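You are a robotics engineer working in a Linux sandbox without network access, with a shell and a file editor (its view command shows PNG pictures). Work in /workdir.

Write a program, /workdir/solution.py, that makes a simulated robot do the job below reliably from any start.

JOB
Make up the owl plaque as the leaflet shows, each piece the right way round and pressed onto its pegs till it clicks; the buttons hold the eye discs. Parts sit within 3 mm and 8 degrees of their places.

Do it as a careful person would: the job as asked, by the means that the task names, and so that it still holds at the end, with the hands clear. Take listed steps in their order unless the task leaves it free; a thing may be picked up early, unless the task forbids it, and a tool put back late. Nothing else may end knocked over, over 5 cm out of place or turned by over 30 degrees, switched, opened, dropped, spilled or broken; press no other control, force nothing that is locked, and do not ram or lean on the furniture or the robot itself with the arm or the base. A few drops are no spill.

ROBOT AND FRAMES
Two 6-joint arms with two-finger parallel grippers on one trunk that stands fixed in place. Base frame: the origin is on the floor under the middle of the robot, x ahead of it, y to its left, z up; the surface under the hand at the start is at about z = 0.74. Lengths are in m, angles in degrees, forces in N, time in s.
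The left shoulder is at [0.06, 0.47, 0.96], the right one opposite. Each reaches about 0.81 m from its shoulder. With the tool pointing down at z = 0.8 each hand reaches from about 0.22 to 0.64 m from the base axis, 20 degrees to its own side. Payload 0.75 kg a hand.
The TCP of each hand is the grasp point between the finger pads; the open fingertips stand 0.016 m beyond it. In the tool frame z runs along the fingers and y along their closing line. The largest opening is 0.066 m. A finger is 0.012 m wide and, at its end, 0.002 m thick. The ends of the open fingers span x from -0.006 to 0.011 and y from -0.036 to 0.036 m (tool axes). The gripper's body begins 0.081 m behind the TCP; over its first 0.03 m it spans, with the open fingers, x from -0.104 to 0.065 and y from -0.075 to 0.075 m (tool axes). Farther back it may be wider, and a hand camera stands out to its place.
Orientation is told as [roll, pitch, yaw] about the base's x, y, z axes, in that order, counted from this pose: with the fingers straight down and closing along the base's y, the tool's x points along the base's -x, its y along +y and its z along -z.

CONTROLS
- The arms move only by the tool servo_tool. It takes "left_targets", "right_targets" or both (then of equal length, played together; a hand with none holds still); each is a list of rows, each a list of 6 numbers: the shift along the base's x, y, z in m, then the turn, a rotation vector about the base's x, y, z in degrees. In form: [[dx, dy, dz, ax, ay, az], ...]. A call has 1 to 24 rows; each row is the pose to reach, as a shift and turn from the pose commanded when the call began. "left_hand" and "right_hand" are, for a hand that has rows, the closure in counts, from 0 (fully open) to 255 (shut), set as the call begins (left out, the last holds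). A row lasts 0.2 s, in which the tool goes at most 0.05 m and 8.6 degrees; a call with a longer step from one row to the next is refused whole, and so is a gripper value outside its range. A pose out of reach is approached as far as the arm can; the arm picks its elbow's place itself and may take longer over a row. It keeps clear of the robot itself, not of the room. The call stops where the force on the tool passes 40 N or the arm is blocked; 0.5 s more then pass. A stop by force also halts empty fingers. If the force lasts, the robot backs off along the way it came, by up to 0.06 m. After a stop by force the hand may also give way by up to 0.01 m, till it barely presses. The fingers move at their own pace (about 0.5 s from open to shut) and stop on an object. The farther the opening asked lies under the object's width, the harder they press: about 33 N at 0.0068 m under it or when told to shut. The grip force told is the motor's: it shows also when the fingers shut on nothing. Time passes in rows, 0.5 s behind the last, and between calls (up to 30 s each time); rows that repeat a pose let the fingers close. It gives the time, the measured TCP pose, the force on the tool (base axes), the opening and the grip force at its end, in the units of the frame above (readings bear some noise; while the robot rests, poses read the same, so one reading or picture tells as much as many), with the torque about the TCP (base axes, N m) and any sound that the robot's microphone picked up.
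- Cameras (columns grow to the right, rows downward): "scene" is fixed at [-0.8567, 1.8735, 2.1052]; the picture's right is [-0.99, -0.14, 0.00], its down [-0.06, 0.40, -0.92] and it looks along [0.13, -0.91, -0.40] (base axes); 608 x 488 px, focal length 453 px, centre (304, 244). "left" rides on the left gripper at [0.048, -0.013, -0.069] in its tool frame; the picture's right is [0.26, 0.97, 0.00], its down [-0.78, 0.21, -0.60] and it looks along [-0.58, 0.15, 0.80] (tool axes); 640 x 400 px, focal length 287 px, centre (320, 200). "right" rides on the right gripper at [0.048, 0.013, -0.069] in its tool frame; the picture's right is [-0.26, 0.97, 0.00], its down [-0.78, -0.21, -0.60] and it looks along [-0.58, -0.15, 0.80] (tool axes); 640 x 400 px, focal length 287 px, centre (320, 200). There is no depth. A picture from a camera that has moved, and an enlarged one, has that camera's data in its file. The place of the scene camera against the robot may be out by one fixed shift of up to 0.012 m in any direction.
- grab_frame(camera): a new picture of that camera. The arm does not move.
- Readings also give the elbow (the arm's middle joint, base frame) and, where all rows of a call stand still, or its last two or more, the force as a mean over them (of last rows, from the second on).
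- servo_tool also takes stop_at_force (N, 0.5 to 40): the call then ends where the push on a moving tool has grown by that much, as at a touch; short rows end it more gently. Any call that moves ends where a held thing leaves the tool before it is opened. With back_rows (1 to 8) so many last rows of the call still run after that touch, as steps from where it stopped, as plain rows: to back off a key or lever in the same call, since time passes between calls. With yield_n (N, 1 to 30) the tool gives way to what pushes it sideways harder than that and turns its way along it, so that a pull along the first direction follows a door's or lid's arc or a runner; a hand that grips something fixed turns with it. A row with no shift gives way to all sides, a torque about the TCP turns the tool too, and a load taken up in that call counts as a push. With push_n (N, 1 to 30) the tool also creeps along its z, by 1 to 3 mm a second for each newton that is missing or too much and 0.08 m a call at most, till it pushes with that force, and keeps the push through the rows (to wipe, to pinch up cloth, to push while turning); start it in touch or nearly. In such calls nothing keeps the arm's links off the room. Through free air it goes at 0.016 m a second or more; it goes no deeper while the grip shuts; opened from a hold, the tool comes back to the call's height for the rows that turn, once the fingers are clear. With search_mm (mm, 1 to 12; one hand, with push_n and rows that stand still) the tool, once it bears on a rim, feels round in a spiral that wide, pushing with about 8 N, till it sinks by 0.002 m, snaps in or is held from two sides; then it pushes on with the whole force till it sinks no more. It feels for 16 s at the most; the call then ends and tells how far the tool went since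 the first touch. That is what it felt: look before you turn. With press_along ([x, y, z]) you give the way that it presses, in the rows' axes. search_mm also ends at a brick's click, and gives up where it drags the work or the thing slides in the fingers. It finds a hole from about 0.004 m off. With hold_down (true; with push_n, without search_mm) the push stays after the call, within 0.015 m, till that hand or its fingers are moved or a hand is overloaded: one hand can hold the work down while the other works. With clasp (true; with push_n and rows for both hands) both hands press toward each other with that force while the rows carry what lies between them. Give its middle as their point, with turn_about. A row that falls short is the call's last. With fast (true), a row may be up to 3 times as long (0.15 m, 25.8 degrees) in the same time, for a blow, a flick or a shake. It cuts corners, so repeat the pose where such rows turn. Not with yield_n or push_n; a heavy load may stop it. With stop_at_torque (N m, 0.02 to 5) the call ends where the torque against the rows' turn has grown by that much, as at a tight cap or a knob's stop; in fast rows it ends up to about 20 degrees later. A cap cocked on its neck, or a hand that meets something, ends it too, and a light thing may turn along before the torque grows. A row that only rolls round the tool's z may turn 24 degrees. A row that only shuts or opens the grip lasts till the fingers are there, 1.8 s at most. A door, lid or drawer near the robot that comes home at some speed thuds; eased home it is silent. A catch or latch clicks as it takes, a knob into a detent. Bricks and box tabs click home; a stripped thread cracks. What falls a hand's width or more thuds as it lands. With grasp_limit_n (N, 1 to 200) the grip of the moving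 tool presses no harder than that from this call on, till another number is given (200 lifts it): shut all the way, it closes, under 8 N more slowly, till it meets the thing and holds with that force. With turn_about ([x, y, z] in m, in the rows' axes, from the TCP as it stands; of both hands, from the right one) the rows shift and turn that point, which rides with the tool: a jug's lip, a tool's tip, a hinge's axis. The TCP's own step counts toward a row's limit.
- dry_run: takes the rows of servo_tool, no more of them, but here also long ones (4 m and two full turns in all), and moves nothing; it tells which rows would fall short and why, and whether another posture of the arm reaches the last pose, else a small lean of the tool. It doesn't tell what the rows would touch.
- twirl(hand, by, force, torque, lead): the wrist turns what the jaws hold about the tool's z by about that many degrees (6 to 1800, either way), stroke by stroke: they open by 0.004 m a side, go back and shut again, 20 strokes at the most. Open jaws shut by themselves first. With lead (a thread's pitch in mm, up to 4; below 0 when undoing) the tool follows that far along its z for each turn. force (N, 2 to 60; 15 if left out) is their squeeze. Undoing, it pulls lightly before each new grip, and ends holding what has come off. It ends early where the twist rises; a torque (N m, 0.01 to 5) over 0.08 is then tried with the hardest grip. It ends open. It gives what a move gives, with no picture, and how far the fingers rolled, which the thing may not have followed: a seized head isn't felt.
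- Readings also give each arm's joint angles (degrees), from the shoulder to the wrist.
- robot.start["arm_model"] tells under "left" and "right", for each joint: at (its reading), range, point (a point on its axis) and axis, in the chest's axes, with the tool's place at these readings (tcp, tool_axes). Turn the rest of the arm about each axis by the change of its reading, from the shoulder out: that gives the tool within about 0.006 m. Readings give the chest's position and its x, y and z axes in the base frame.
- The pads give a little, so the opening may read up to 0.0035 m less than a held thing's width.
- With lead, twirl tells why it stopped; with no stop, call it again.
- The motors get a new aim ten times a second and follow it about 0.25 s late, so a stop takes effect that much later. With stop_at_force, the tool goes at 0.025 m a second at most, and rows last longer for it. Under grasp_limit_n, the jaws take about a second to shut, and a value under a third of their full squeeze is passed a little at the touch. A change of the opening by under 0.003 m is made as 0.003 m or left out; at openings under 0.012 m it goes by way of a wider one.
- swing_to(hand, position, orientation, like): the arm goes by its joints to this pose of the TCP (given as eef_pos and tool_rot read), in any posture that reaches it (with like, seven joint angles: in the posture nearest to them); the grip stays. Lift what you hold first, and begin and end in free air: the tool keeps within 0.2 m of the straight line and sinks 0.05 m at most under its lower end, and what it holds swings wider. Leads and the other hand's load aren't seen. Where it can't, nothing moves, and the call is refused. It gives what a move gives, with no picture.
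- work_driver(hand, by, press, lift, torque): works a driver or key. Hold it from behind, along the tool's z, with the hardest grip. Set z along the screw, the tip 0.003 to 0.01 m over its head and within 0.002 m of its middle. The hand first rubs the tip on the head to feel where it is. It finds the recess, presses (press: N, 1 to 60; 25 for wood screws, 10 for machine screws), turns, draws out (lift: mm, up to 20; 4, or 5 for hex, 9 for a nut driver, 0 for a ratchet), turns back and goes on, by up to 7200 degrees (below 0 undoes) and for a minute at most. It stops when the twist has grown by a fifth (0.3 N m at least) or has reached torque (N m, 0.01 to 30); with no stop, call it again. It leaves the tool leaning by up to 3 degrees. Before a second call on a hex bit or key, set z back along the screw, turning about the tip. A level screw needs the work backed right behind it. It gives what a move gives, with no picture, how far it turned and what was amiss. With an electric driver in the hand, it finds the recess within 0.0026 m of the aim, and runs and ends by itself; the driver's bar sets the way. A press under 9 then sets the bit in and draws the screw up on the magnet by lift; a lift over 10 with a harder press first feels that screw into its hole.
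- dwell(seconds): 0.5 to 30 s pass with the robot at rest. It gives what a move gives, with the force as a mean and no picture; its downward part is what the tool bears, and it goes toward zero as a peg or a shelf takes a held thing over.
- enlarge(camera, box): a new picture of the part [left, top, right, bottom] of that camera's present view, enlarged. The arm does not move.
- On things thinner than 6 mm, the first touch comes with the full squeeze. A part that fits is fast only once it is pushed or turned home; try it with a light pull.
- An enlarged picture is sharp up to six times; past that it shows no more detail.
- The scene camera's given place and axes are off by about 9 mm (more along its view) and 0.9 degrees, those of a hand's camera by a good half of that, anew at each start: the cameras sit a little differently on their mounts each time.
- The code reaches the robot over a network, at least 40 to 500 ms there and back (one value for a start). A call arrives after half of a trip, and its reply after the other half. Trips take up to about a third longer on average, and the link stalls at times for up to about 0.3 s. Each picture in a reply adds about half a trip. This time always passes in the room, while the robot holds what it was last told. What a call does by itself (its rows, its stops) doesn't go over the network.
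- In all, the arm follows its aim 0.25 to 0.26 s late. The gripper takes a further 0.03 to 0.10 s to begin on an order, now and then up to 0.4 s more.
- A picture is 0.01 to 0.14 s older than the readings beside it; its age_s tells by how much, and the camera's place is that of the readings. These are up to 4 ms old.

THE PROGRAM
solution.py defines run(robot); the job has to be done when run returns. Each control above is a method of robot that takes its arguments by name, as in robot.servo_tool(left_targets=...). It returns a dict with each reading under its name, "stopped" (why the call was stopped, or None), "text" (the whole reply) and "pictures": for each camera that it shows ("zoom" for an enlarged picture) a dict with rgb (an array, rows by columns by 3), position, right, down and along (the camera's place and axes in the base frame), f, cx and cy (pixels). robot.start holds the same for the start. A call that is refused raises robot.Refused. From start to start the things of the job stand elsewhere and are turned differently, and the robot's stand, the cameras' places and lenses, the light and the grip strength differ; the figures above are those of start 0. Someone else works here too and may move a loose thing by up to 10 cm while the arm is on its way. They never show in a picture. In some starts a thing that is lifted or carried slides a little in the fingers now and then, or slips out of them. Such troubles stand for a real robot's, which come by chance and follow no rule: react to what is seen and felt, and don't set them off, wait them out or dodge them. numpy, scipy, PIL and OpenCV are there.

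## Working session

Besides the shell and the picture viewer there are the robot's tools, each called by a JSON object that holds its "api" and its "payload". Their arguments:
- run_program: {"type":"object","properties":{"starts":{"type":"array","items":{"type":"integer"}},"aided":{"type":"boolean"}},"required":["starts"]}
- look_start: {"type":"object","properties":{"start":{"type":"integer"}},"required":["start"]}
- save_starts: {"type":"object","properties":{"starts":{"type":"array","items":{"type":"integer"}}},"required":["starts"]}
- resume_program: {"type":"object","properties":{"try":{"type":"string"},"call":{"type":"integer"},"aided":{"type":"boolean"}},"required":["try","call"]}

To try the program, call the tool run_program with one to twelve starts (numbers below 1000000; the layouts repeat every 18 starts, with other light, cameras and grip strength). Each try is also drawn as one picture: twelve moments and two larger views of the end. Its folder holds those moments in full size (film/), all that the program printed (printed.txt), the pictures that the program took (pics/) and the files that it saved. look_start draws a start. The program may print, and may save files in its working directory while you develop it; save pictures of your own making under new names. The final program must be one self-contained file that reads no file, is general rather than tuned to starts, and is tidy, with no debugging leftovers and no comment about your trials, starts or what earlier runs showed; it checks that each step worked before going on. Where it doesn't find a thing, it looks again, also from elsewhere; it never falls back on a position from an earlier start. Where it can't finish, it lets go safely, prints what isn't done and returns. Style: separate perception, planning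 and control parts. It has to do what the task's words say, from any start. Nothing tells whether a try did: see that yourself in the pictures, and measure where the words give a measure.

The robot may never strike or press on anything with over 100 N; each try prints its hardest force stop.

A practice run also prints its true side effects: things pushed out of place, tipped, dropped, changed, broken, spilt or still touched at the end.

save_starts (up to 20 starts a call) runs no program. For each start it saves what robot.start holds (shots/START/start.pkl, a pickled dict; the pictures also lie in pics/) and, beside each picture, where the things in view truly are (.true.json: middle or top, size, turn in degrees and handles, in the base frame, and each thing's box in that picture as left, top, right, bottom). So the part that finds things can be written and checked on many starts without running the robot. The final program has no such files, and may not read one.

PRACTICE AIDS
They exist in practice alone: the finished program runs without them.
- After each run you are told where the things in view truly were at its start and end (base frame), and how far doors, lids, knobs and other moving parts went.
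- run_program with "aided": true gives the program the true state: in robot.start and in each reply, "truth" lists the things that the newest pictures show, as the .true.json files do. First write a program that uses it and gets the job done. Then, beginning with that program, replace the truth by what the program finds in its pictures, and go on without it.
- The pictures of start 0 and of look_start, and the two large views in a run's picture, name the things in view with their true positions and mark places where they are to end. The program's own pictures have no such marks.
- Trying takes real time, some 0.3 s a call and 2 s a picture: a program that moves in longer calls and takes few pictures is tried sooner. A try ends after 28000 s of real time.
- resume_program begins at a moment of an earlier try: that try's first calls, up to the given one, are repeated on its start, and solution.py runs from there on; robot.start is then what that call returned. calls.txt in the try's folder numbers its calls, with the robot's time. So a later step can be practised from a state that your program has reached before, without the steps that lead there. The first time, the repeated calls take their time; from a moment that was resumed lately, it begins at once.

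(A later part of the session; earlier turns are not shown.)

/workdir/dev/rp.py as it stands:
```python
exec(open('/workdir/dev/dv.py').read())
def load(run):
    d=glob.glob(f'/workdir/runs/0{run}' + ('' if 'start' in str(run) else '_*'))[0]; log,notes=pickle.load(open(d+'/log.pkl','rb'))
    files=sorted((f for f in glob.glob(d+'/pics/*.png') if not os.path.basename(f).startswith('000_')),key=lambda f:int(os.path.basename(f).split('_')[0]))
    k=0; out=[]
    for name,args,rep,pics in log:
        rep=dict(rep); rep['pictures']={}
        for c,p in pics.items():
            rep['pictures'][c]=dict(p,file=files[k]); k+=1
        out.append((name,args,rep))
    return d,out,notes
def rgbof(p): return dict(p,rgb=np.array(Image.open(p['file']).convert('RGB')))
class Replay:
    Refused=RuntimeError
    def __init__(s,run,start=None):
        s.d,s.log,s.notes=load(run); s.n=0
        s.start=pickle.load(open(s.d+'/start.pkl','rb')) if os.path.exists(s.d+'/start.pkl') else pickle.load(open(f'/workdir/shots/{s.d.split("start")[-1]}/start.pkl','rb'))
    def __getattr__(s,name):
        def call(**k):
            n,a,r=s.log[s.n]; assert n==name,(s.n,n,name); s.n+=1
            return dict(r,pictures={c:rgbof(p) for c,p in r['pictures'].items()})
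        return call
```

```bash
cd /workdir && cat dev/src/40_planning.py
```

```text
# ======================================================================================
# Planning
# ======================================================================================

class Trouble(Exception):
    """A step did not work out."""


SIDES = ("left", "right")
TIP_CLEARANCE = 2.5 * MM
CARRY_HEIGHT = 48 * MM
# At this height the fingertips pass over a lying piece and meet one that stands on its edge.
SWEEP_HEIGHT = 13 * MM
# How far below a piece's place the arm is aimed while it presses.
PRESS_DEPTH = 12 * MM
# How much wider than a piece the fingers open to take it, and to let it go.
PICK_MARGIN, RELEASE_MARGIN = 14 * MM, 7 * MM
# Through this gap the camera sees a piece that the shut fingers would hide.
PEEP_OPENING = 24 * MM
# How much narrower than a piece the fingers are set to hold it firmly, and to let it swing.
FIRM_SQUEEZE, LIGHT_SQUEEZE = 9 * MM, 1.5 * MM
TILTS = np.array([0, 8, -8, 16, -16, 24, -24, 32]) * DEG
# A piece is turned over by taking it with the first lean and standing it on the mat with the second.
TURNING_TILT, LAYING_TILT = TILTS[-1], -45 * DEG
ROCKS = np.array([0, 2.5, -2.5, 5, -5]) * MM


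# The tool's pose, and the points that its fingertips sweep, in the axes of a piece.
Stance = namedtuple("Stance", "pose fingers")


class Grip:
    """One hand's pinch on a piece, leaning about its closing line by `tilt`.

    To reach farther the hand may also come in leaning sideways: as the pads shut they then rock the
    piece onto one edge, lifting the other by `rock`.
    """

    def __init__(self, side, pinch, tilt, rock):
        self.side, self.pinch, self.tilt, self.rock = side, pinch, tilt, rock
        self.cost = (tilt / ((20 if tilt > 0 else 16) * DEG)) ** 2 + abs(rock) / (2.5 * MM)
        self.axes = flat(pinch.x, pinch.y, pinch.yaw, 0)
        edge = self.axes @ frame((0, -np.sign(rock) * pinch.width / 2, 0))
        self.rocked = edge @ frame(turn=(rock / pinch.width, 0, 0)) @ inverse(edge)
        height = TIP_CLEARANCE + FINGERTIP_WIDTH / 2 * abs(np.sin(tilt)) + (FINGERTIP - PADS)[2] * np.cos(tilt)
        self.leaving = Stance(self._pointing(height, PADS), self._fingers(RELEASE_MARGIN))
        self.taking = Stance(self.rocked @ self.leaving.pose, apply(self.rocked, self._fingers(PICK_MARGIN)))

    def _pointing(self, height, point):
        return raised(self.axes, height) @ frame(turn=(0, self.tilt, 0)) @ TOOL_DOWN @ frame(-point)

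    def _fingers(self, margin):
        half = self.pinch.width / 2
        section = [(half, 0), (half + margin / 2 + 1.5 * MM, 0), (half + margin / 2 + 5 * MM, 5 * MM)]
        return apply(self.axes, [(x, sign * y, TIP_CLEARANCE + z) for x in (-8 * MM, 0, 8 * MM)
                                 for y, z in section for sign in (1, -1)])

    def pressing(self, shape):
        """The tool's pose at which the shut fingertips' lowest corner touches the piece midway over its pegs."""
        corner = FINGERTIP - [np.sign(self.tilt) * FINGERTIP_WIDTH / 2, 0, 0]
        return frame((shape.seat_middle - self.pinch.x, -self.pinch.y, 0)) @ self._pointing(shape.height, corner)


GRIPS = {shape: [Grip(*way) for way in itertools.product(SIDES, ways, TILTS, ROCKS[:1] if shape.round else ROCKS)]
         for shape, ways in PINCHES.items()}

# A piece is taken at `source` (its pose, or an equal one) to `goal`: on the board if for a place, else on the mat.
Transfer = namedtuple("Transfer", "cost action grip piece source goal place", defaults=[None, None])
PUT_ON, PRESS, LAY_DOWN, TURN_OVER, DRAG = "put on", "press", "lay down", "turn over", "drag"


def viewpoint(target, yaw, tilt, way):
    """The tool's pose from which its fingers point at the target from this far away."""
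    return frame(target, (0, 0, yaw)) @ frame(turn=(0, tilt, 0)) @ TOOL_DOWN @ frame((0, 0, -way))


def off_platform(points):
    return np.maximum(points[..., 0] - PLATFORM_FRONT, points[..., 2] - PLATFORM_TOP)


def penalty(value, good, bad):
    """0 on the good side of `good`, rising to 1 at `bad`, and endless beyond."""
    share = (value - good) / (bad - good)
    return np.where(share <= 1, np.maximum(share, 0) ** 2, np.inf)


class Planner:
    """Chooses hands, grips and paths that the arms reach and that keep clear of the leaflet and the robot."""
    RELAY_COST, DRAG_COST, SLIDE_COST, TROUBLE_COST, HOPELESS_COST = 2.0, 2.5, 0.7, 0.7, 100
    DRAGS = at_height(oval(0, 30, 30, 12), 0)
    SPOTS = grid_around((0.39, 0), (0.16, 0.34), 0.03).reshape(-1, 2)
    # How far ahead and up a path may leave the direct way, in the order of preference.
    DETOURS = np.array([(0, 0), (20, 0), (-40, 13), (45, 0), (70, 0), (-80, 27), (-120, 40), (0, 45), (45, 45),
                        (-160, 53), (0, 90)]) * MM

    def __init__(self, calibration, scene):
        self.calibration, self.scene = calibration, scene
        self.leaflet_margin = 30 * MM
        self.troubles = []

    # ---- postures ----

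    def _joints(self, side, tools, near=None):
        arm = self.calibration.arms[side]
        joints = arm.solve(tools, arm.guess(tools) if near is None else near)
        joints = joints - self.calibration.joint_errors(side, joints - self.calibration.joint_errors(side, joints))
        if near is None:
            joints[..., arm.ROLL] = wrap(joints[..., arm.ROLL])
        return joints

    def joints_for(self, side, tools, near=None):
        """The joint readings at which the tool truly stands at a pose."""
        joints = self._joints(side, tools, near)
        if np.isnan(joints).any():
            raise Trouble(f"a pose is out of the {side} arm's reach")
        return joints

    def _lowest_parts(self):
        """The fingertips and what they hold, in the tool's axes."""
        return np.vstack([FINGERTIP] + hulls_of([self.scene.held] if self.scene.held else []))

    def leaflet_room(self, tools):
        if self.scene.leaflet is None:
            return np.ones(tools.shape[:-2])
        points = np.vstack([GRIPPER_BODY, self._lowest_parts()] + finger_hulls(FULL_OPENING))
        x, y, z = np.moveaxis(apply_each(inverse(self.scene.leaflet) @ tools, points), -1, 0)
        depth, width, height = LEAFLET_SIZE
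        off_face = (z * depth - x * height) / np.hypot(depth, height)
        return np.max([off_face, np.abs(y) - width / 2, z - height], axis=0).min(axis=-1) - self.leaflet_margin

    def _body_room(self, side, joints, opening):
        """How far the gripper stays from the robot's platform and pedestal, as the robot reckons it."""
        arm = self.calibration.arms[side]
        points = apply_each(arm.pose(joints), np.vstack([GRIPPER_BODY] + finger_hulls(opening)))
        off_axis = np.linalg.norm(points[..., :2] - arm.points[0, :2], axis=-1)
        off_pedestal = np.maximum(off_axis - PEDESTAL_RADIUS, points[..., 2] - PEDESTAL_TOP)
        return np.minimum(off_platform(points), off_pedestal).min(axis=-1)

    def strain(self, side, tools, opening=FULL_OPENING):
        """How awkward poses are for an arm: 0 if easy, endless if out of reach or too near to something."""
        arm, joints = self.calibration.arms[side], self._joints(side, tools)
        spare = np.minimum(joints - arm.limits[:, 0], arm.limits[:, 1] - joints).min(axis=-1)
        return (4 * penalty(self.leaflet_room(tools), 25 * MM, -10 * MM)
                + 4 * penalty(self._body_room(side, joints, opening), 15 * MM, 0)
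                + 1.5 * penalty(spare, 20 * DEG, 5 * DEG)
                + 3 * penalty(joints[..., arm.ELBOW], 60 * DEG, 20 * DEG)
                + penalty(joints[..., arm.PITCH], 100 * DEG, 114 * DEG)
                + penalty(joints[..., arm.PITCH], 35 * DEG, 12 * DEG)
                + 0.15 * penalty(np.abs(joints[..., arm.ROLL]), 0, np.pi))

    def views_of(self, side, target):
        """Near views of a point, turned and leaning differently."""
        views = []
        for yaws, tilts, way in (((-40, -20, 0), (0, 15), 0.16), ((100, 80, 60), (10, 20, 0), 0.10),
                                 ((-120, -100, -80), (10, 20, 0), 0.12), ((-20, 0, -50), (-12, 0, 20), 0.08)):
            options = np.array([viewpoint(target, yaw * DEG * (1 if side == "left" else -1), tilt * DEG, way)
                                for tilt in tilts for yaw in yaws])
            views.extend(options[self.strain(side, options) < 1.5][:1])
        return views

    # ---- transfers ----

    def _grip_costs(self, grips, poses, obstacles, taking):
        """The cost of taking or leaving a piece with each grip in each of the poses."""
        stances = [grip.taking if taking else grip.leaving for grip in grips]
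        tools = poses @ np.array([stance.pose for stance in stances])[:, None]
        fingers = apply_each(poses, np.array([stance.fingers for stance in stances])[:, None])
        room = np.minimum(room_among(fingers, obstacles), 2 * (fingers[..., 2] - TABLE_Z)).min(axis=-1)
        costs = 3 * penalty(room, 5 * MM, -4 * MM) + (8 * penalty(room, 0, -4 * MM) if taking else 0)
        opening = grips[0].pinch.width + PICK_MARGIN
        for side in SIDES:
            usable = np.isfinite(costs) & np.array([grip.side == side for grip in grips])[:, None]
            for height, weight in (0 if taking else -PRESS_DEPTH, 1), (CARRY_HEIGHT, 0.2):
                costs[usable] += weight * self.strain(side, raised(tools[usable], height), opening)
        return costs

    def _own_costs(self, grips):
        """What the grips cost anywhere; one that has given trouble is less welcome."""
        return np.array([grip.cost + self.TROUBLE_COST * self.troubles.count(grip) for grip in grips])

    def _grip_options(self, thing, obstacles, taking):
        """For each grip, its cost at a piece and the equal pose in which it is least."""
        poses = equal_poses(thing)
        costs = self._grip_costs(GRIPS[thing.shape], poses, obstacles, taking)
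        return costs.min(axis=1), poses[costs.argmin(axis=1)]

    def free_spots(self, shape, obstacles):
        """Poses on the bare mat with room for a piece, by spot and by turn, and which of them are free."""
        poses = np.array([[flat(x, y, yaw * DEG) for yaw in range(0, 360, 30)] for x, y in self.SPOTS])
        points = apply_each(poses, footprint(shape))
        free = (room_among(points, obstacles).min(axis=-1) > 18 * MM) & self.scene.on_bare_mat(points).all(axis=-1)
        if self.scene.leaflet is not None:
            free &= apply(inverse(self.scene.leaflet), points)[..., 0].max(axis=-1) < -30 * MM
        return poses, free

    def _relay(self, piece, picking, sources, placing):
        """The best way to lay a piece where it can be taken up again for its place."""
        grips, obstacles = GRIPS[piece.shape], self.scene.obstacles(piece)
        poses, free = self.free_spots(piece.shape, obstacles)
        legs = []
        for costs, taking in (picking, False), (placing, True):
            totals = costs + self._own_costs(grips)
            few = np.argsort(totals)[:4]
            table = np.full((len(few),) + free.shape, np.inf)
            table[:, free] = self._grip_costs([grips[i] for i in few], poses[free], obstacles, taking)
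            table += totals[few, None, None]
            legs.append((few, table))
        (few, there), (_, onward) = legs
        onward = onward.min(axis=(0, 2))[:, None] if piece.shape.round else onward.min(axis=0)
        totals = there + onward + self.RELAY_COST
        index, spot, turn = np.unravel_index(totals.argmin(), totals.shape)
        return Transfer(totals.min(), LAY_DOWN, grips[few[index]], piece, sources[few[index]], poses[spot, turn])

    def _drags(self, piece, placing):
        """The ways to draw a hemmed-in piece into the open with the shut fingertips on its top."""
        grips, obstacles, sources = GRIPS[piece.shape], self.scene.obstacles(piece), equal_poses(piece)
        level = [grip for grip in grips if grip.rock == 0]
        tools = sources @ np.array([grip.pressing(piece.shape) for grip in level])[:, None]
        lefts = np.array([grip.side == "left" for grip in level])[:, None]
        costs = np.where(lefts, *(self.strain(side, tools, PEEP_OPENING) for side in SIDES))
        costs += self._own_costs(level)[:, None]
        index, turn = np.unravel_index(costs.argmin(), costs.shape)
        for shift in self.DRAGS:
            way = np.array([frame(share * shift) @ sources[turn] for share in np.linspace(0, 1, 7)])
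            room = room_among(apply_each(way, footprint(piece.shape)), obstacles).min(axis=-1)
            if room.min() > min(room[0], 4 * MM) - MM:
                picking = self._grip_options(piece._replace(pose=way[-1]), obstacles, taking=True)[0]
                onward = min(np.min(picking + placing + self._own_costs(grips)),
                             np.min(picking + self._own_costs(grips)) + self.RELAY_COST + placing.min())
                cost = self.DRAG_COST + costs.min() / 2 + onward
                yield Transfer(cost, DRAG, level[index], piece, way[0], way[-1])

    def _route(self, piece, place):
        """The next move that brings a piece to its place, with the cost of the whole way."""
        grips, obstacles = GRIPS[piece.shape], self.scene.obstacles(piece)
        picking, sources = self._grip_options(piece, obstacles, taking=True)
        placing, goals = self._grip_options(piece._replace(pose=self.scene.board @ place.pose), obstacles, False)
        action = PRESS if self.scene.is_at(piece, place) else TURN_OVER if piece.upturned else PUT_ON
        if action == TURN_OVER:
            placing = np.array([0 if grip.tilt == TURNING_TILT and grip.rock == 0 else np.inf for grip in grips])
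        totals = placing + self._own_costs(grips) + (0 if action == PRESS else picking)
        best = totals.argmin()
        goal = inverse(self.scene.board) @ goals[best]
        routes = [Transfer(totals[best], action, grips[best], piece, sources[best], goal, place)]
        if action == PRESS:
            return routes[0]._replace(cost=totals[best] - self.HOPELESS_COST)
        if totals[best] > self.RELAY_COST:
            routes.append(self._relay(piece, picking, sources, placing))
        if np.min(picking + self._own_costs(grips)) > self.DRAG_COST:
            routes.extend(self._drags(piece, placing))
        return min(routes, key=lambda route: route.cost)

    def next_transfer(self, places):
        """Pair the loose pieces with these places, all for the same shape, and return the easiest move."""
        pieces = [piece for piece in self.scene.loose if piece.shape is places[0].shape]
        routes = [[self._route(piece, place) for place in places] for piece in pieces]
        pairing = min(([row[column] for row, column in zip(routes, order)]
                       for order in itertools.permutations(range(len(places)))),
                      key=lambda moves: sum(min(move.cost, self.HOPELESS_COST) for move in moves))
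        move = min(pairing, key=lambda option: option.cost)
        if move.cost == np.inf:
            raise Trouble(f"neither arm can take the {places[0].shape.name} to its place")
        return move

    def board_shift(self, place, drawn):
        """How far to slide the board from the robot, or back, for this place; it has been `drawn` so far."""
        grips, shifts = GRIPS[place.shape], np.arange(-drawn, 0.1 - drawn, 0.01)
        poses = equal_poses(Thing(place.shape, self.scene.board @ place.pose))
        costs = np.array([np.min(self._grip_costs(grips, frame((shift, 0, 0)) @ poses, [], taking=False)
                                 + self._own_costs(grips)[:, None]) for shift in shifts])
        costs += 5 * (drawn + shifts) + self.SLIDE_COST * (1.0 * (np.abs(shifts) > 5 * MM) + (drawn + shifts > 0.035))
        return shifts[costs.argmin()]

    def slide(self, shift):
        """The hand that best slides the board by its middle peg, and its pose on the board."""
        grips, peg = GRIPS[PEG], Thing(PEG, self.scene.board @ MIDDLE_PEG)
        poses = equal_poses(peg)
        costs = self._own_costs(grips)[:, None] + sum(
            self._grip_costs(grips, frame((way, 0, 0)) @ poses, [], taking=True) for way in (0, shift))
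        if costs.min() == np.inf:
            raise Trouble("neither arm can slide the board")
        index, turn = np.unravel_index(costs.argmin(), costs.shape)
        return grips[index].side, inverse(self.scene.board) @ poses[turn] @ grips[index].taking.pose

    def sweep(self, across):
        """The hand, and its first and last pose, to pass its shut fingertips over a spot, best along its x."""
        options, obstacles = [], self.scene.obstacles()
        for side, turn, yaw, tilt in itertools.product(SIDES, np.arange(0, 360, 30) * DEG, (90 * DEG, -90 * DEG),
                                                       TILTS[[0, 3, 4]]):
            way = np.array([turned(across, turn) @ flat(x * MM, 0, 0, SWEEP_HEIGHT) for x in (-22, -11, 0, 11)])
            tools = way @ viewpoint((0, 0, 0), yaw, tilt, 0) @ frame(-FINGERTIP)
            room = room_among(apply_each(tools, np.vstack(finger_hulls(0))), obstacles).min()
            cost = self.strain(side, tools, 0).max() + penalty(room, 20 * MM, 2 * MM) + abs(tilt)
            options.append((cost + 4 * np.sin(turn) ** 2, side, tools[0], tools[-1]))
        cost, *best = min(options, key=lambda option: option[0])
        if cost == np.inf:
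            raise Trouble("there is no room to push a standing piece over")
        return best

    def spot_for_held(self, side, tool):
        """The nearest easy pose on the mat for the piece in a hand."""
        return self._easiest_spot(side, tool, inverse(self.scene.held.pose)[None])

    def _easiest_spot(self, side, tool, way):
        """The free pose for the held piece at which the tool passes most easily through the poses of `way`."""
        shape, obstacles = self.scene.held.shape, self.scene.obstacles()
        poses, free = self.free_spots(shape, obstacles)
        tools = poses[free] @ way[:, None]
        room = room_among(apply_each(tools, GRIPPER_BODY), obstacles).min(axis=-1)
        costs = (self.strain(side, tools) + penalty(room, 30 * MM, 10 * MM)).max(axis=0)
        costs += np.linalg.norm(gap_to(tools[0], tool) * [5, 5, 5, 0.3, 0.3, 0.3], axis=-1)
        if not np.isfinite(costs).any():
            raise Trouble(f"there is no room to lay the {shape.name} down")
        return poses[free][costs.argmin()]

    def turning_way(self, side, tool):
        """The tool's poses that swing the held piece over its lower end, and the pose in which it then lies."""
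        shape, pinch = self.scene.held.shape, self.scene.pinch
        length = -apply(inverse(flat(pinch.x, pinch.y, pinch.yaw)), shape.corners)[:, 0].min()
        pads = flat(pinch.x, -pinch.y, np.pi - pinch.yaw, 0)
        arc = [((length + 20 * MM) * (0.9 - np.sin(angle)), 0, max(length * np.cos(angle), 10 * MM))
               for angle in np.linspace(0, 65 * DEG, 12)]
        way = np.array([pads @ frame(point, (0, LAYING_TILT, 0)) @ TOOL_DOWN @ frame(-PADS) for point in arc])
        spot = self._easiest_spot(side, tool, way[[0, -1]])
        return spot @ way, spot

    # ---- paths ----

    def line(self, side, start, tool):
        """Joint rows that take the tool straight to a near pose."""
        origin = self.calibration.tool(side, start)
        step = step_between(origin, tool)
        count = int(np.linalg.norm(step[:3]) / (15 * MM)) + 1
        return self.joints_for(side, np.array([nudge(origin, step * (k + 1) / count) for k in range(count)]),
                               np.tile(start, (count, 1)))

    def path(self, side, start, goal, opening):
        """Joint rows from one posture to another, by a detour if the leaflet or the robot's body asks for one."""
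        best = np.inf, None
        for detour in self.DETOURS:
            stops = [self._aside(side, end, *detour) for end in (start, goal)] if detour.any() else []
            rows = np.vstack([self._leg(side, *ends) for ends in itertools.pairwise([start, *stops, goal])])
            shortfall = self._shortfall(side, np.vstack([start, rows]), opening)
            if shortfall < 2 * MM:
                return rows
            if shortfall < best[0]:
                best = shortfall, rows
        return best[1]

    def _shortfall(self, side, rows, opening):
        """How much nearer than at its ends a path brings the hand or its load to the leaflet or the robot."""
        tools = self.calibration.tool(side, rows)
        rooms = np.array([self.leaflet_room(tools), self._body_room(side, rows, opening),
                          off_platform(apply_each(tools, self._lowest_parts())).min(axis=-1)])
        return np.max(rooms[:, [0, -1]].min(axis=1, initial=15 * MM) - rooms.min(axis=1))

    def _aside(self, side, joints, ahead, up):
        arm = self.calibration.arms[side]
        pose = arm.pose(joints)
        moved = arm.solve(frame((max(ahead, min(0.27 - pose[0, 3], 0)), 0, up)) @ pose, joints)
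        return np.where(np.isnan(moved), joints, moved)

    def _leg(self, side, start, goal):
        """Rows that turn the joints evenly while the height of the hand's lowest point changes evenly too."""
        arm = self.calibration.arms[side]
        poses = arm.pose(np.linspace(start, goal, 9))
        steps = gap_to(poses[:-1], poses[1:])
        count = int(8 * max(np.linalg.norm(steps[:, :3], axis=1).max() / 0.033,
                            np.linalg.norm(steps[:, 3:], axis=1).max() / (7.5 * DEG))) + 1
        rows = np.linspace(start, goal, count + 1)
        heights = apply_each(self.calibration.tool(side, rows), self._lowest_parts())[..., 2].min(axis=1)
        poses = arm.pose(rows)
        poses[:, 2, 3] += np.linspace(heights[0], heights[-1], count + 1) - heights
        level = arm.solve(poses, rows)
        return np.where(np.isnan(level), rows, level)[1:]
```

```bash
cd /workdir && cat dev/src/20_perception.py dev/src/25_finding.py
```

```text
# ======================================================================================
# Perception
# ======================================================================================

def colour_of(rgb):
    logs = np.log(np.maximum(rgb, 0.01))
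    red, green, blue = np.moveaxis(logs, -1, 0)
    return np.stack([logs.mean(axis=-1), red - blue, green - (red + blue) / 2], axis=-1)


def unlikeness(colours, mean, spread):
    return np.linalg.norm((colours - np.float32(mean)) / np.float32(spread), axis=-1)


def sample(image, pixels):
    pixels = np.float32(pixels) - 0.5
    return cv2.remap(image, pixels[..., 0], pixels[..., 1], cv2.INTER_LINEAR,
                     borderMode=cv2.BORDER_REPLICATE)


class View:
    """A hand camera's picture, balanced on the mat's colour, and the posture it was taken in."""

    def __init__(self, picture, side, joints, calibration, last_mat):
        self.side, self.joints, self.calibration = side, joints, calibration
        self.refresh()
        self.focal, self.centre = picture["f"], np.array([picture["cx"], picture["cy"]])
        rgb = cv2.GaussianBlur(np.float32(picture["rgb"]), (0, 0), 0.6) + 8
        light, warmth, green = np.moveaxis(colour_of(cv2.blur(rgb, (5, 5))[::3, ::3]), -1, 0)
        on_mat = (green > 0.09) & (green < 0.3) & (np.abs(warmth) < 0.45) & (light > 3.9)
        if on_mat.mean() > 0.02:
            self.mat = np.median(rgb[::3, ::3][on_mat], axis=0)
        else:
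            self.mat = last_mat
        # A burnt-out patch has lost its tint; a warm white suits all the pale parts.
        rgb[np.all(picture["rgb"] > [249, 249, 220], axis=-1)] *= np.float32([1.07, 1, 0.93])
        self.image = rgb / self.mat
        self.hidden = np.zeros(rgb.shape[:2], np.uint8)

    def refresh(self):
        """Take the tool's and the camera's poses from the calibration as it now stands."""
        self.tool = self.calibration.tool(self.side, self.joints)
        self.camera = self.tool @ self.calibration.mount(self.side)
        return self

    def project(self, points, camera=None):
        local = apply(inverse(self.camera if camera is None else camera), points)
        return self.centre + self.focal * local[..., :2] / np.maximum(local[..., 2:], 5 * MM)

    def lines_up(self, first, second):
        """Whether two poses lie on one line of sight, so that they may be one thing seen at two depths."""
        near, far = (pose[:3, 3] - self.camera[:3, 3] for pose in (first, second))
        return np.linalg.norm(np.cross(near, far)) < 8 * MM * np.linalg.norm(far)

    def without(self, hulls, margin=5):
        """The same view with these convex bodies masked out."""
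        other = copy.copy(self.refresh())
        other.hidden = self.hidden.copy()
        for hull in hulls:
            if apply(inverse(self.camera), hull)[:, 2].min() > 0:
                corners = cv2.convexHull(np.int32(self.project(hull)))
                cv2.fillConvexPoly(other.hidden, corners, 1)
                cv2.polylines(other.hidden, [corners], True, 1, 2 * margin + 1)
        return other

    def shows(self, pixels, border=3):
        height, width = self.hidden.shape
        inside = np.all((pixels > border) & (pixels < [width - border, height - border]), axis=-1)
        column, row = np.moveaxis(np.int32(pixels * inside[..., None]), -1, 0)
        return inside & (self.hidden[row, column] == 0)

    def from_above(self, colour, grid, z):
        """Per grid point at height z: 1 where the colour is seen, -1 where not, 0 where unknown."""
        pixels = self.project(np.dstack([grid, np.full(grid.shape[:2], z)]))
        colours = colour_of(sample(cv2.blur(self.image, (2, 2), anchor=(0, 0)), pixels - 0.5))
        return np.float32(np.clip(2.8 - unlikeness(colours, *colour), -1, 1) * self.shows(pixels))


# Edges found in a picture: the part's points, the pixels and normals that they belong on, and weights.
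Edges = namedtuple("Edges", "points pixels normals weights")
# A fitted pose, its edges in the first view, the share of them in sight and the share of those that agree.
Fit = namedtuple("Fit", "pose edges seen agreement")


def edge_scores(profile, outline, gap):
    """How much each step of each profile, less `gap` steps at its ends, looks like the edge sought."""
    smooth = ndimage.gaussian_filter1d(profile, 1.2, axis=1)
    red, green, blue = np.moveaxis(ndimage.gaussian_filter1d(profile, 1.4, axis=1, order=1), -1, 0)
    fade, kind = -(red + green + blue) / 3, outline.kind[:, None]
    tint = np.sqrt((0.3 * fade) ** 2 + (red - blue) ** 2 + (2 * green - red - blue) ** 2)
    slope = np.choose(kind, [tint, tint, fade, tint, -2 * np.gradient(fade, axis=1), 2 * np.abs(fade)])
    colours = colour_of(smooth)
    unlike = unlikeness(colours, outline.mean[:, None], outline.spread[:, None])
    inner, outer = np.s_[:, :-2 * gap], np.s_[:, 2 * gap:]
    light = colours[..., 0]
    drop, dip = light[inner] - light[outer], np.minimum(light[inner], light[outer]) - light[:, gap:-gap]
    strange = (unlike[outer] - unlike[inner]) / 2.5
    cooling = (colours[inner] - colours[outer])[..., 1]
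    change = np.choose(kind, [strange, cooling / 0.3, drop / 0.25, strange, dip / 0.15, np.abs(drop) / 0.15])
    sharpness = np.tanh(np.maximum(slope / smooth.mean(axis=-1), 0)[:, gap:-gap] / 0.03)
    return sharpness * np.clip(change, 0, 1) * np.exp(-(unlike[inner] / 4) ** 2), slope


def trace(view, outline, pose, reach):
    """Look across each visible point of a contour for its edge, up to `reach` pixels away."""
    outline = chosen(outline, view.shows(view.project(apply(pose, outline.points))))
    world = apply(pose, outline.points)
    if len(world) == 0:
        return Edges(world, np.zeros((0, 2)), np.zeros((0, 2)), np.zeros(0))
    pixels = view.project(world)
    along, out = (view.project(world + 0.1 * MM * way @ pose[:3, :3].T) - pixels
                  for way in (outline.along, outline.outward))
    along /= np.linalg.norm(along, axis=1, keepdims=True) + 1e-12
    normals = along[:, ::-1] * [1, -1]
    normals *= np.where(np.sum(normals * out, axis=1) < 0, -1, 1)[:, None]

    gap = 5
    offsets = np.arange(-2 * reach - gap, 2 * reach + gap + 1) / 2
    line = pixels[:, None] + offsets[:, None] * normals[:, None]
    profile = sum(sample(view.image, line + side * along[:, None]) for side in (-1, 0, 1)) / 3
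    score, slope = edge_scores(profile, outline, gap)
    before, middle, after = (slope[:, gap + k:len(offsets) - gap + k] for k in (-1, 0, 1))
    score *= (middle >= before) & (middle > after) & view.shows(line[:, gap:-gap])
    best = np.argmax(score * np.exp(-(offsets[gap:-gap] / reach) ** 2), axis=1)
    pick = np.arange(len(best)), best
    bend = np.minimum(before[pick] - 2 * middle[pick] + after[pick], -1e-9)
    where = offsets[gap + best] + np.clip((before[pick] - after[pick]) / (2 * bend), -0.5, 0.5) / 2
    edges = Edges(outline.points, pixels + where[:, None] * normals, normals, np.minimum(score[pick] / 0.4, 1))
    # A print shows only on one face, a groove or a crease only in the right light: missing, they count as unseen.
    return chosen(edges, (outline.kind < PRINT) | (edges.weights > 0.4))


def misses(view, edges, pose, camera=None):
    """By how many pixels the edges lie outside those of the part at this pose."""
    return np.sum((edges.pixels - view.project(apply(pose, edges.points), camera)) * edges.normals, axis=1)


def fit(views, outline_from, pose, spread, reach=3 * MM, prior=None):
    """Settle a part's pose on its edges; `spread` is how far it may stray from `prior`, in its own axes."""
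    prior, spread = pose if prior is None else prior, np.array(spread)
    scale = np.mean([view.focal / np.linalg.norm(pose[:3, 3] - view.camera[:3, 3]) for view in views])
    noise = np.hypot(0.4, 0.15 * MM * scale)
    trust = 0.25 / noise ** 2

    def all_misses(at):
        return np.concatenate([misses(view, edges, at) for view, edges in zip(views, traces)])

    pixels, reaches = reach * scale, [2, 2]
    while pixels > 2.5:
        reaches.insert(-2, int(np.ceil(pixels)))
        pixels *= 0.6
    for pixels in reaches:
        outlines = [outline_from(apply(inverse(pose), view.camera[:3, 3])) for view in views]
        traces = [trace(view, outline, pose, pixels) for view, outline in zip(views, outlines)]
        strengths = np.concatenate([edges.weights for edges in traces])
        for width in max(pixels / 2, noise), max(pixels / 3, noise), max(pixels / 4, noise):
            error = all_misses(pose)
            slopes = np.stack([(error - all_misses(nudge(pose, 1e-6 * axis))) / 1e-6 for axis in np.eye(6)], axis=1)
            weights = strengths / (1 + (error / width / 1.5) ** 2) ** 2 * trust
            normal = slopes.T @ (weights[:, None] * slopes) + np.diag(spread ** -2)
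            pose = nudge(pose, np.linalg.solve(normal, slopes.T @ (weights * error)
                                               + step_between(pose, prior) / spread ** 2))
    agreeing = strengths * np.exp(-(all_misses(pose) / (2.5 * noise)) ** 4)
    first = traces[0]._replace(weights=agreeing[:len(traces[0].weights)] * trust)
    return Fit(pose, first, len(agreeing) / sum(len(outline.points) for outline in outlines),
               agreeing.sum() / max(len(agreeing), 8))


def grid_around(centre, half_size, cell):
    return np.dstack(np.meshgrid(*(np.arange(c - h, c + h, cell)
                                   for c, h in zip(centre, np.broadcast_to(half_size, 2)))))


def stencil(outline, yaw, cell, band):
    """Weights that answer to a band inside a turned outline against a band outside it."""
    half = int((np.linalg.norm(outline, axis=1).max() + band) / cell) + 2
    corners = apply(flat(0, 0, yaw, 0), at_height(outline, 0))[:, :2] / cell + half
    mask = np.zeros((2 * half + 1,) * 2, np.uint8)
    cv2.fillPoly(mask, [np.int32(np.round(corners * 16))], 1, shift=4)
    inside, outside = (m & (cv2.distanceTransform(np.uint8(m), cv2.DIST_L2, 3) <= band / cell)
                       for m in (mask == 1, mask == 0))
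    return np.float32(inside / inside.sum() - outside / outside.sum()) / 2


def search(view, shape, centre, half_size, z=TABLE_Z, count=3):
    """Rough poses of a shape lying flat at height z near `centre`, the likeliest first."""
    cell = np.clip(shape.radius / 25, 1.2 * MM, 3 * MM)
    grid = grid_around(centre, np.add(half_size, shape.radius), cell)
    evidence = view.from_above(shape.colour, grid, z + shape.height / 2)
    if np.sum(evidence > 0.5) * cell ** 2 < 0.2 * cv2.contourArea(np.float32(shape.outline)):
        return []
    yaws = [0] if shape.round else np.arange(0, 360, 5 if shape is BOARD else 10) * DEG
    band = np.clip(shape.radius / 6, 5 * MM, 12 * MM)
    scores = np.stack([cv2.filter2D(evidence, -1, stencil(shape.outline, yaw, cell, band),
                                    borderType=cv2.BORDER_CONSTANT) for yaw in yaws])
    poses = []
    for _ in range(count):
        turn, row, column = np.unravel_index(np.argmax(scores), scores.shape)
        if scores[turn, row, column] < 0.2:
            break
        poses.append(flat(*grid[row, column], yaws[turn], z))
        alike = np.abs(wrap(np.array(yaws) - yaws[turn])) < 40 * DEG
        near = np.linalg.norm(grid - grid[row, column], axis=-1) < max(shape.radius * 0.6, 12 * MM)
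        scores[alike[:, None, None] & near] = 0
    return poses


LEAST_SEEN = 0.02


def convincing(found, seen=0.3, agreement=0.6):
    return bool(found is not None and found.seen >= seen and found.agreement >= agreement)


def merit(found):
    return found.agreement * min(found.seen + 0.3, 1)


def lying_spread(shape, lean):
    """How freely a lying part is fitted; `lean` holds the doubts about its height and two tilts."""
    return np.r_[0.02, 0.02, lean, 1e-4 if shape.round else 0.3]


def find_all(view, shape, centre, half_size, lean, count=4):
    """The well-fitting poses of a shape that lies on the mat near `centre`, the best first."""
    reach = 12 * MM if shape is BOARD else 5 * MM
    fits = [fit([view], shape.seen_from, pose, lying_spread(shape, lean), reach)
            for pose in search(view, shape, centre, half_size, TABLE_Z, count)]
    return sorted(filter(convincing, fits), key=merit, reverse=True)


def track(view, shape, pose, lean, half_size):
    """The shape where it is expected, a little way off if it has been pushed, or else within `half_size`."""
    def settled(shifts):
        fits = [fit([view], shape.seen_from, pose @ flat(x, y, 0, 0), lying_spread(shape, lean)) for x, y in shifts]
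        return [found for found in fits if convincing(found, LEAST_SEEN)]

    # The perch's long sides also fit where it has been pushed along them.
    fits, sure = settled([(0, 0)]), 0.92 if shape is PERCH else 0.8
    for more in (lambda: settled(oval(0, 4, 4, 6)), lambda: find_all(view, shape, pose[:2, 3], half_size, lean)):
        if not any(found.agreement > sure for found in fits):
            fits += more()
    return max(fits, key=lambda found: merit(found) * (1.06 if found is fits[0] else 1), default=None)


def find_propped(views, shape, centre, half_size, likely):
    """Poses of a piece that may lie at any height and tilt, fitted to several views at once, the best first."""
    starts = likely + [pose for view in views for z in (0, 10 * MM, 20 * MM)
                       for pose in search(view, shape, centre, half_size, TABLE_Z + z)]
    spread = [0.02, 0.02, 0.02, 0.4, 0.4, 1e-4 if shape.round else 0.4]
    fits = [fit(views, shape.seen_from, pose, spread, 8 * MM) for pose in starts]
    return sorted(filter(convincing, fits), key=merit, reverse=True)


def find_held(view, shape, grasp, pinch):
    """A held piece's fit in the tool's axes, and whether it has slid or swung since it had the pose `grasp`."""
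    pads = flat(pinch.x, pinch.y, pinch.yaw, shape.height / 2)

    def outline_from(eye):
        return carried(shape.seen_from(apply(pads, eye), lifted=True), inverse(pads))

    def settle(slide, x_doubt, z_doubt, swing_doubt):
        spread = [x_doubt, 0.7 * MM, z_doubt, DEG, swing_doubt, 1e-4 if shape.round else 3 * DEG]
        found = fit([view], outline_from, view.tool @ grasp @ pads @ slide, spread, 4 * MM)
        return found._replace(pose=inverse(view.tool) @ found.pose @ inverse(pads))

    def support(found):
        return len(found.edges.points) * (found.agreement - 0.4)

    firm = settle(frame(), MM, 0.3 * MM, DEG)
    loose = [settle(frame((0, 0, z * MM), (0, swing * DEG, 0)), 0.7 * MM, 1.5 * MM, 8 * DEG)
             for z, swing in ((0, 0), (-3, 0), (0, 12), (0, -12), (0, 26), (0, -26))]
    if max(found.agreement for found in loose + [firm]) < 0.7:
        loose += [settle(frame((x * MM, 0, 0)), 4 * MM, MM, 5 * DEG) for x in (-8, -3, 3, 8)]
    slid = max(loose, key=support)
    has_slid = support(slid) > support(firm) + 0.2 * len(firm.edges.points)
    return slid if has_slid else firm, has_slid


def socket_lights(view, shape, pose):
    """For each socket's spot that is in sight, the brightness of the spot and of the face around it."""
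    for x in shape.sockets_mm:
        pixels = view.project(apply(pose, [at_height(oval(x, size, size, 16), shape.height) for size in (1.2, 5.5)]))
        if view.shows(pixels).all():
            spot, around = colour_of(sample(view.image, pixels))[..., 0]
            yield np.percentile(spot, 85), np.percentile(around, 25)


def shows_underside(view, shape, pose):
    return any(shape.is_socket(*lights) for lights in socket_lights(view, shape, pose))


def find_patches(views, shape, centre, half_size):
    """Poses, with x across them, of patches of about a piece's colour and size, the largest first."""
    cell = 1.5 * MM
    grid = grid_around(centre, half_size, cell)
    votes = np.array([view.from_above(shape.colour, grid, TABLE_Z + 8 * MM) for view in views])
    agreed = (np.sum(votes > 0, axis=0) >= 2) & (votes.sum(axis=0) > np.abs(votes).sum(axis=0) / 2)
    labels = ndimage.label(agreed)[0]
    areas = np.bincount(labels.ravel()) * cell ** 2
    for label in np.argsort(-areas):
        if 0.5 < areas[label] / (shape.radius * shape.height) < 6:
            points = grid[labels == label]
            across = np.linalg.eigh(np.cov(points.T))[1][:, 0]
            yield flat(*points.mean(axis=0), np.arctan2(across[1], across[0]))


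def find_fingers(view, opening):
    outline = finger_contour(opening)
    starts = [(0, 0, 0), (6, 0, 0), (-6, 0, 0), (0, 6, 0), (0, -6, 0)]
    return max((fit([view], lambda eye: outline, view.tool @ frame(np.array(start) * MM),
                    [6 * MM] * 3 + [0.5 * DEG] * 3, 8 * MM, view.tool) for start in starts), key=merit)


def find_leaflet(views):
    """The pose of the middle of the leaflet's foot, with x pointing away from the robot, or None."""
    cell, band = 4 * MM, 0.02
    grid = grid_around((0.6, 0), (0.3, 0.7), cell)
    paper, mat = (np.clip(sum(np.maximum(view.from_above(colour, grid, TABLE_Z), 0) for view in views), 0, 1)
                  for colour in (PAPER, MAT))
    window = grid_around((0, 0), (20.5 * cell, 64.5 * cell), cell) + cell / 2
    best = 0.25, None
    for yaw in np.arange(-20, 20.1, 1.5) * DEG:
        ahead, aside = np.moveaxis(window @ flat(0, 0, yaw)[:2, :2], -1, 0)
        within = np.abs(aside) < LEAFLET_SIZE[1] / 2
        sheet = within & (ahead > 0) & (ahead < band)
        around = (np.abs(aside) < LEAFLET_SIZE[1] / 2 + band) & (np.abs(ahead) < band) & ~sheet
        weights = np.float32(sheet / sheet.sum() - around / around.sum()) / 4
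        score = cv2.filter2D(paper - mat, -1, weights, borderType=cv2.BORDER_CONSTANT)
        if score.max() > best[0]:
            best = score.max(), flat(*grid[np.unravel_index(score.argmax(), score.shape)], yaw)
    return best[1]
```

```bash
cd /workdir && cat dev/probe.py dev/x5.py dev/nv.py dev/ed.py dev/show.py
```

```text
# ---------------- development instrumentation ----------------
import pickle as _pk, time as _time, traceback as _tb
np.set_printoptions(precision=2, suppress=True, linewidth=190)
_LOG = []; _NOTES = []
_UNIT = np.array([MM, MM, MM, DEG, DEG, DEG])
class _Robot:
    def __init__(s, robot): s._r = robot; s.start = robot.start; s.Refused = robot.Refused; s.n = 0; s.truth = {}
    def __getattr__(s, name):
        def call(**k):
            o = getattr(s._r, name)(**k); s.n += 1
            _LOG.append((name, k, {a: b for a, b in o.items() if a != 'pictures'}, {c: {a: b for a, b in p.items() if a != 'rgb'} for c, p in o.get('pictures', {}).items()}))
            known = ('stops so far', 'clock', 'left_', 'right_', 'chest', 'left joints allow', 'right joints allow')
            extra = [l for l in o['text'].split('\n') if l.strip() and not l.startswith(known)]
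            if name != 'grab_frame' and (o.get('stopped') or extra): print(f'  [{s.n}] {name} stopped={o.get("stopped")} {extra}', quiet=True)
            return o
        return call
_F = open('log.txt', 'w'); _print = print
def print(*a, quiet=False):
    _print(*a, file=_F, flush=True)
    if not quiet: _print(*a)
def _say(*a): print(f'[{_R.n}]', *a, quiet=True)
def _wrap(cls, name, after):
    old = getattr(cls, name)
    def new(*a, **k):
        r = old(*a, **k); after(r, *a, **k); return r
    setattr(cls, name, new)
def _fmt(T): return f'({T[0,3]:.4f} {T[1,3]:.4f} {T[2,3]:.4f} yaw {yaw_of(T)/DEG:.1f} tilt {tilt_of(T)/DEG:.1f})'
_last = {}
def _keep(r, cal, view, name, found, *a): _last['fit'] = found; _NOTES.append((_R.n, name, view.camera.copy(), found))
_wrap(Calibration, 'see_thing', _keep)
_wrap(Scene, 'see_board', lambda r, s, v: _say('board', r, _fmt(s.board), f'seen {_last["fit"].seen:.2f} agr {_last["fit"].agreement:.2f}' if r else '', 'tipz %.1f' % ((apply(v.tool, FINGERTIP)[2] - TABLE_Z) / MM)))
_wrap(Scene, 'see_piece', lambda r, s, v, p: _say('piece', p.shape.name, r and _fmt(r.pose), 'UPTURNED' if r and r.upturned else '', r and np.round(list(socket_lights(v, r.shape, r.pose)), 2).astype(float).round(2).tolist(), f'seen {_last["fit"].seen:.2f} agr {_last["fit"].agreement:.2f}' if r else '', 'tipz %.1f' % ((apply(v.tool, FINGERTIP)[2] - TABLE_Z) / MM)))
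_wrap(Scene, 'see_held', lambda r, s, v: _say('held', r, step_between(_last['grasp'], s.held.pose) / _UNIT, 'slid' if s.grasp is s.held.pose else ''))
_wrap(Scene, 'take', lambda r, s, p, g, pinch: _last.update(grasp=g))
_wrap(Scene, 'see_seated', lambda r, s, v, p: _say('seated', p.shape.name, r))
_wrap(Scene, 'take_stock', lambda r, s, v: _say('stock', [(t.shape.name, _fmt(t.pose)) for t in s.loose], 'leaflet', None if s.leaflet is None else _fmt(s.leaflet)))
_wrap(Scene, 'find_fallen', lambda r, s, *a: _say('fallen', [(t.shape.name, _fmt(t.pose)) for t in s.loose]))
_wrap(Planner, 'next_transfer', lambda m, p, places: _say('=== MOVE', m.piece.shape.name, m.grip.side, 'tilt %.0f' % (m.grip.tilt / DEG), 'rock %.1f' % (tilt_of(m.grip.rocked) / DEG), 'cost %.2f' % m.cost, '' if m.action == PUT_ON else m.action.upper() + ' ' + _fmt(m.goal), 'clock', _LOG[-1][2].get('clock')))
_wrap(Job, 'steer', lambda r, j, tool, *a, **k: _V and _say('steer left', gap_to(j.hand.tool, tool) / _UNIT, 'droop', j.hand.droop / DEG))
_wrap(Job, 'go', lambda r, j, tool, *a, **k: _V and _say('go left', gap_to(j.hand.tool, tool) / _UNIT, 'droop', j.hand.droop / DEG))
_wrap(Job, 'sink', lambda r, j, tool, start, *a, **k: _say('sink to %.1f' % (r / MM), 'off', gap_to(j.hand.tool, tool) / _UNIT, 'F', np.array(_LOG[-1][2][j.hand.side + '_contact_force'])))
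_wrap(Hand, 'bear_down', lambda r, h, p, f: _say('bear', f, 'moved', gap_to(h.calibration.tool(h.side, p), h.tool) / _UNIT, 'F', np.array(_LOG[-1][2][h.side + '_contact_force'])))
_wrap(Hand, 'grip', lambda r, h, o: _say('grip', round(o, 4), '->', h.opening, _LOG[-1][2][h.side + '_gripper_force']))
def _after_thread(r, j, move):
    _say('THREADED', move.place.shape.name, 'bias', gap_to(move.goal, inverse(j.scene.board) @ j.hand.tool @ j.scene.held.pose) / _UNIT)
_wrap(Job, 'push_over', lambda r, j, a: _say('PUSHED OVER', _fmt(a)))
_wrap(Scene, 'patches', lambda r, *a: _say('standing', [_fmt(p) for p in r]))
_wrap(Job, 'slide_board', lambda r, j, s: _say('SLID BOARD', s, j.board_drawn))
_wrap(Job, 'thread', _after_thread)
_V = False
def _main(robot, body):
    global _R
    _R = _Robot(robot); _pk.dump(robot.start, open('start.pkl', 'wb'))
    try: body(_R)
    except Exception: print(_tb.format_exc())
    _pk.dump((_LOG, [(n, a, c, tuple(f._replace(edges=tuple(f.edges)))) for n, a, c, f in _NOTES]), open('log.pkl', 'wb'))
class _Hybrid:
    """Replays the first n calls of a logged run, then goes live."""
    def __init__(s, robot, run, n):
        import glob
        from PIL import Image
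        s.live, s.N, s.k, s.Refused = robot, n, 0, robot.Refused
        d = glob.glob(f'/workdir/runs/0{run}' + ('' if 'start' in str(run) else '_*'))[0]; s.log = _pk.load(open(d + '/log.pkl', 'rb'))[0]; s.start = _pk.load(open(d + '/start.pkl', 'rb'))
        s.files = iter(sorted((f for f in glob.glob(d + '/pics/*.png') if not f.split('/')[-1].startswith('000_')), key=lambda f: int(f.split('/')[-1].split('_')[0]))); s.Image = Image
    def __getattr__(s, name):
        def call(**k):
            if s.k >= s.N: return getattr(s.live, name)(**k)
            n, a, r, pics = s.log[s.k]; assert n == name, (s.k, n, name); s.k += 1
            return dict(r, pictures={c: dict(p, rgb=np.array(s.Image.open(next(s.files)).convert('RGB'))) for c, p in pics.items()})
        return call
def _truth(*names):
    o = next(l[2] for l in _LOG[::-1] if l[2].get('truth'))
    return [(t['name'][4:], t['centre'], t['yaw'], t['foot_top_z']) for t in o['truth'] if any(n in t['name'] for n in names)]
def run(robot): _main(robot, lambda r: Job(r).run())
exec(open('/workdir/dev/rp.py').read())
class Cal:
    def __init__(s,cam,mount): s.cam,s.m=cam,mount
    def tool(s,*a): return s.cam@inverse(s.m)
    def mount(s,*a): return s.m
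_cache={}
def noted(run,n,which='piece'):
    """the view of call n as the program saw it, and its fit"""
    if run not in _cache:
        d,log,notes=load(run); _cache[run]=log,notes,pickle.load(open(d+'/start.pkl','rb'))
    log,notes,st=_cache[run]; _,_,cam,f=next(x for x in notes if x[0]==n and x[1]==which)
    side,p=next(iter(log[n-1][2]['pictures'].items())); w=next(x[2] for x in log[n-2::-1] if side+'_gripper_width' in x[2])[side+'_gripper_width']
    v=View(rgbof(p),side,None,Cal(cam,Kinematics(st,side).mount),np.float32([140,152,130]))
    return v.without([apply(v.tool,h) for h in finger_hulls(w)],margin=7),f
def fm(T): return f'({T[0,3]:.4f} {T[1,3]:.4f} {T[2,3]:.4f} yaw {yaw_of(T)/DEG:.0f})'
import glob
def sub(a,b):
    fs=[f for f in glob.glob('/workdir/dev/src/*.py')+['/workdir/dev/probe.py'] if a in open(f).read()]
    assert len(fs)==1,(a,fs); s=open(fs[0]).read(); assert s.count(a)==1,(a,s.count(a)); open(fs[0],'w').write(s.replace(a,b))
def between(a,b,new):
    fs=[f for f in glob.glob('/workdir/dev/src/*.py') if a in open(f).read()]
    assert len(fs)==1,(a,fs); s=open(fs[0]).read(); i=s.index(a); j=len(s) if b is None else s.index(b,i+1); open(fs[0],'w').write(s[:i]+new+s[j:])
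exec(open('/workdir/dev/rp.py').read())
run=sys.argv[1]; d,log,notes=load(run); ims=[]
want=[int(a) for a in sys.argv[2:] if a.isdigit()]
for n in want:
    p=next(iter(log[n-1][2]['pictures'].values())); im=rgbof(p)['rgb'].copy()
    if 'raw' not in sys.argv:
      for m,name,cam,f in notes:
        if m==n:
            pose,edges=f[0],Edges(*f[1]); loc=apply(inverse(cam)@pose,edges.points); px=np.array([p['cx'],p['cy']])+p['f']*loc[:,:2]/loc[:,2:]
            w=edges.weights/max(edges.weights.max(),1e-9)
            for q,a in zip(px,w): cv2.circle(im,tuple(int(v) for v in (q-.5)*16),14,(0,255,255) if a>.5 else (255,0,0),-1,cv2.LINE_AA,4)
    if 'top' in sys.argv: im=im[:260]
    cv2.putText(im,str(n),(5,20),0,.7,(255,255,0),2); ims.append(im)
sheet(ims,2 if len(ims)>1 else 1)
```

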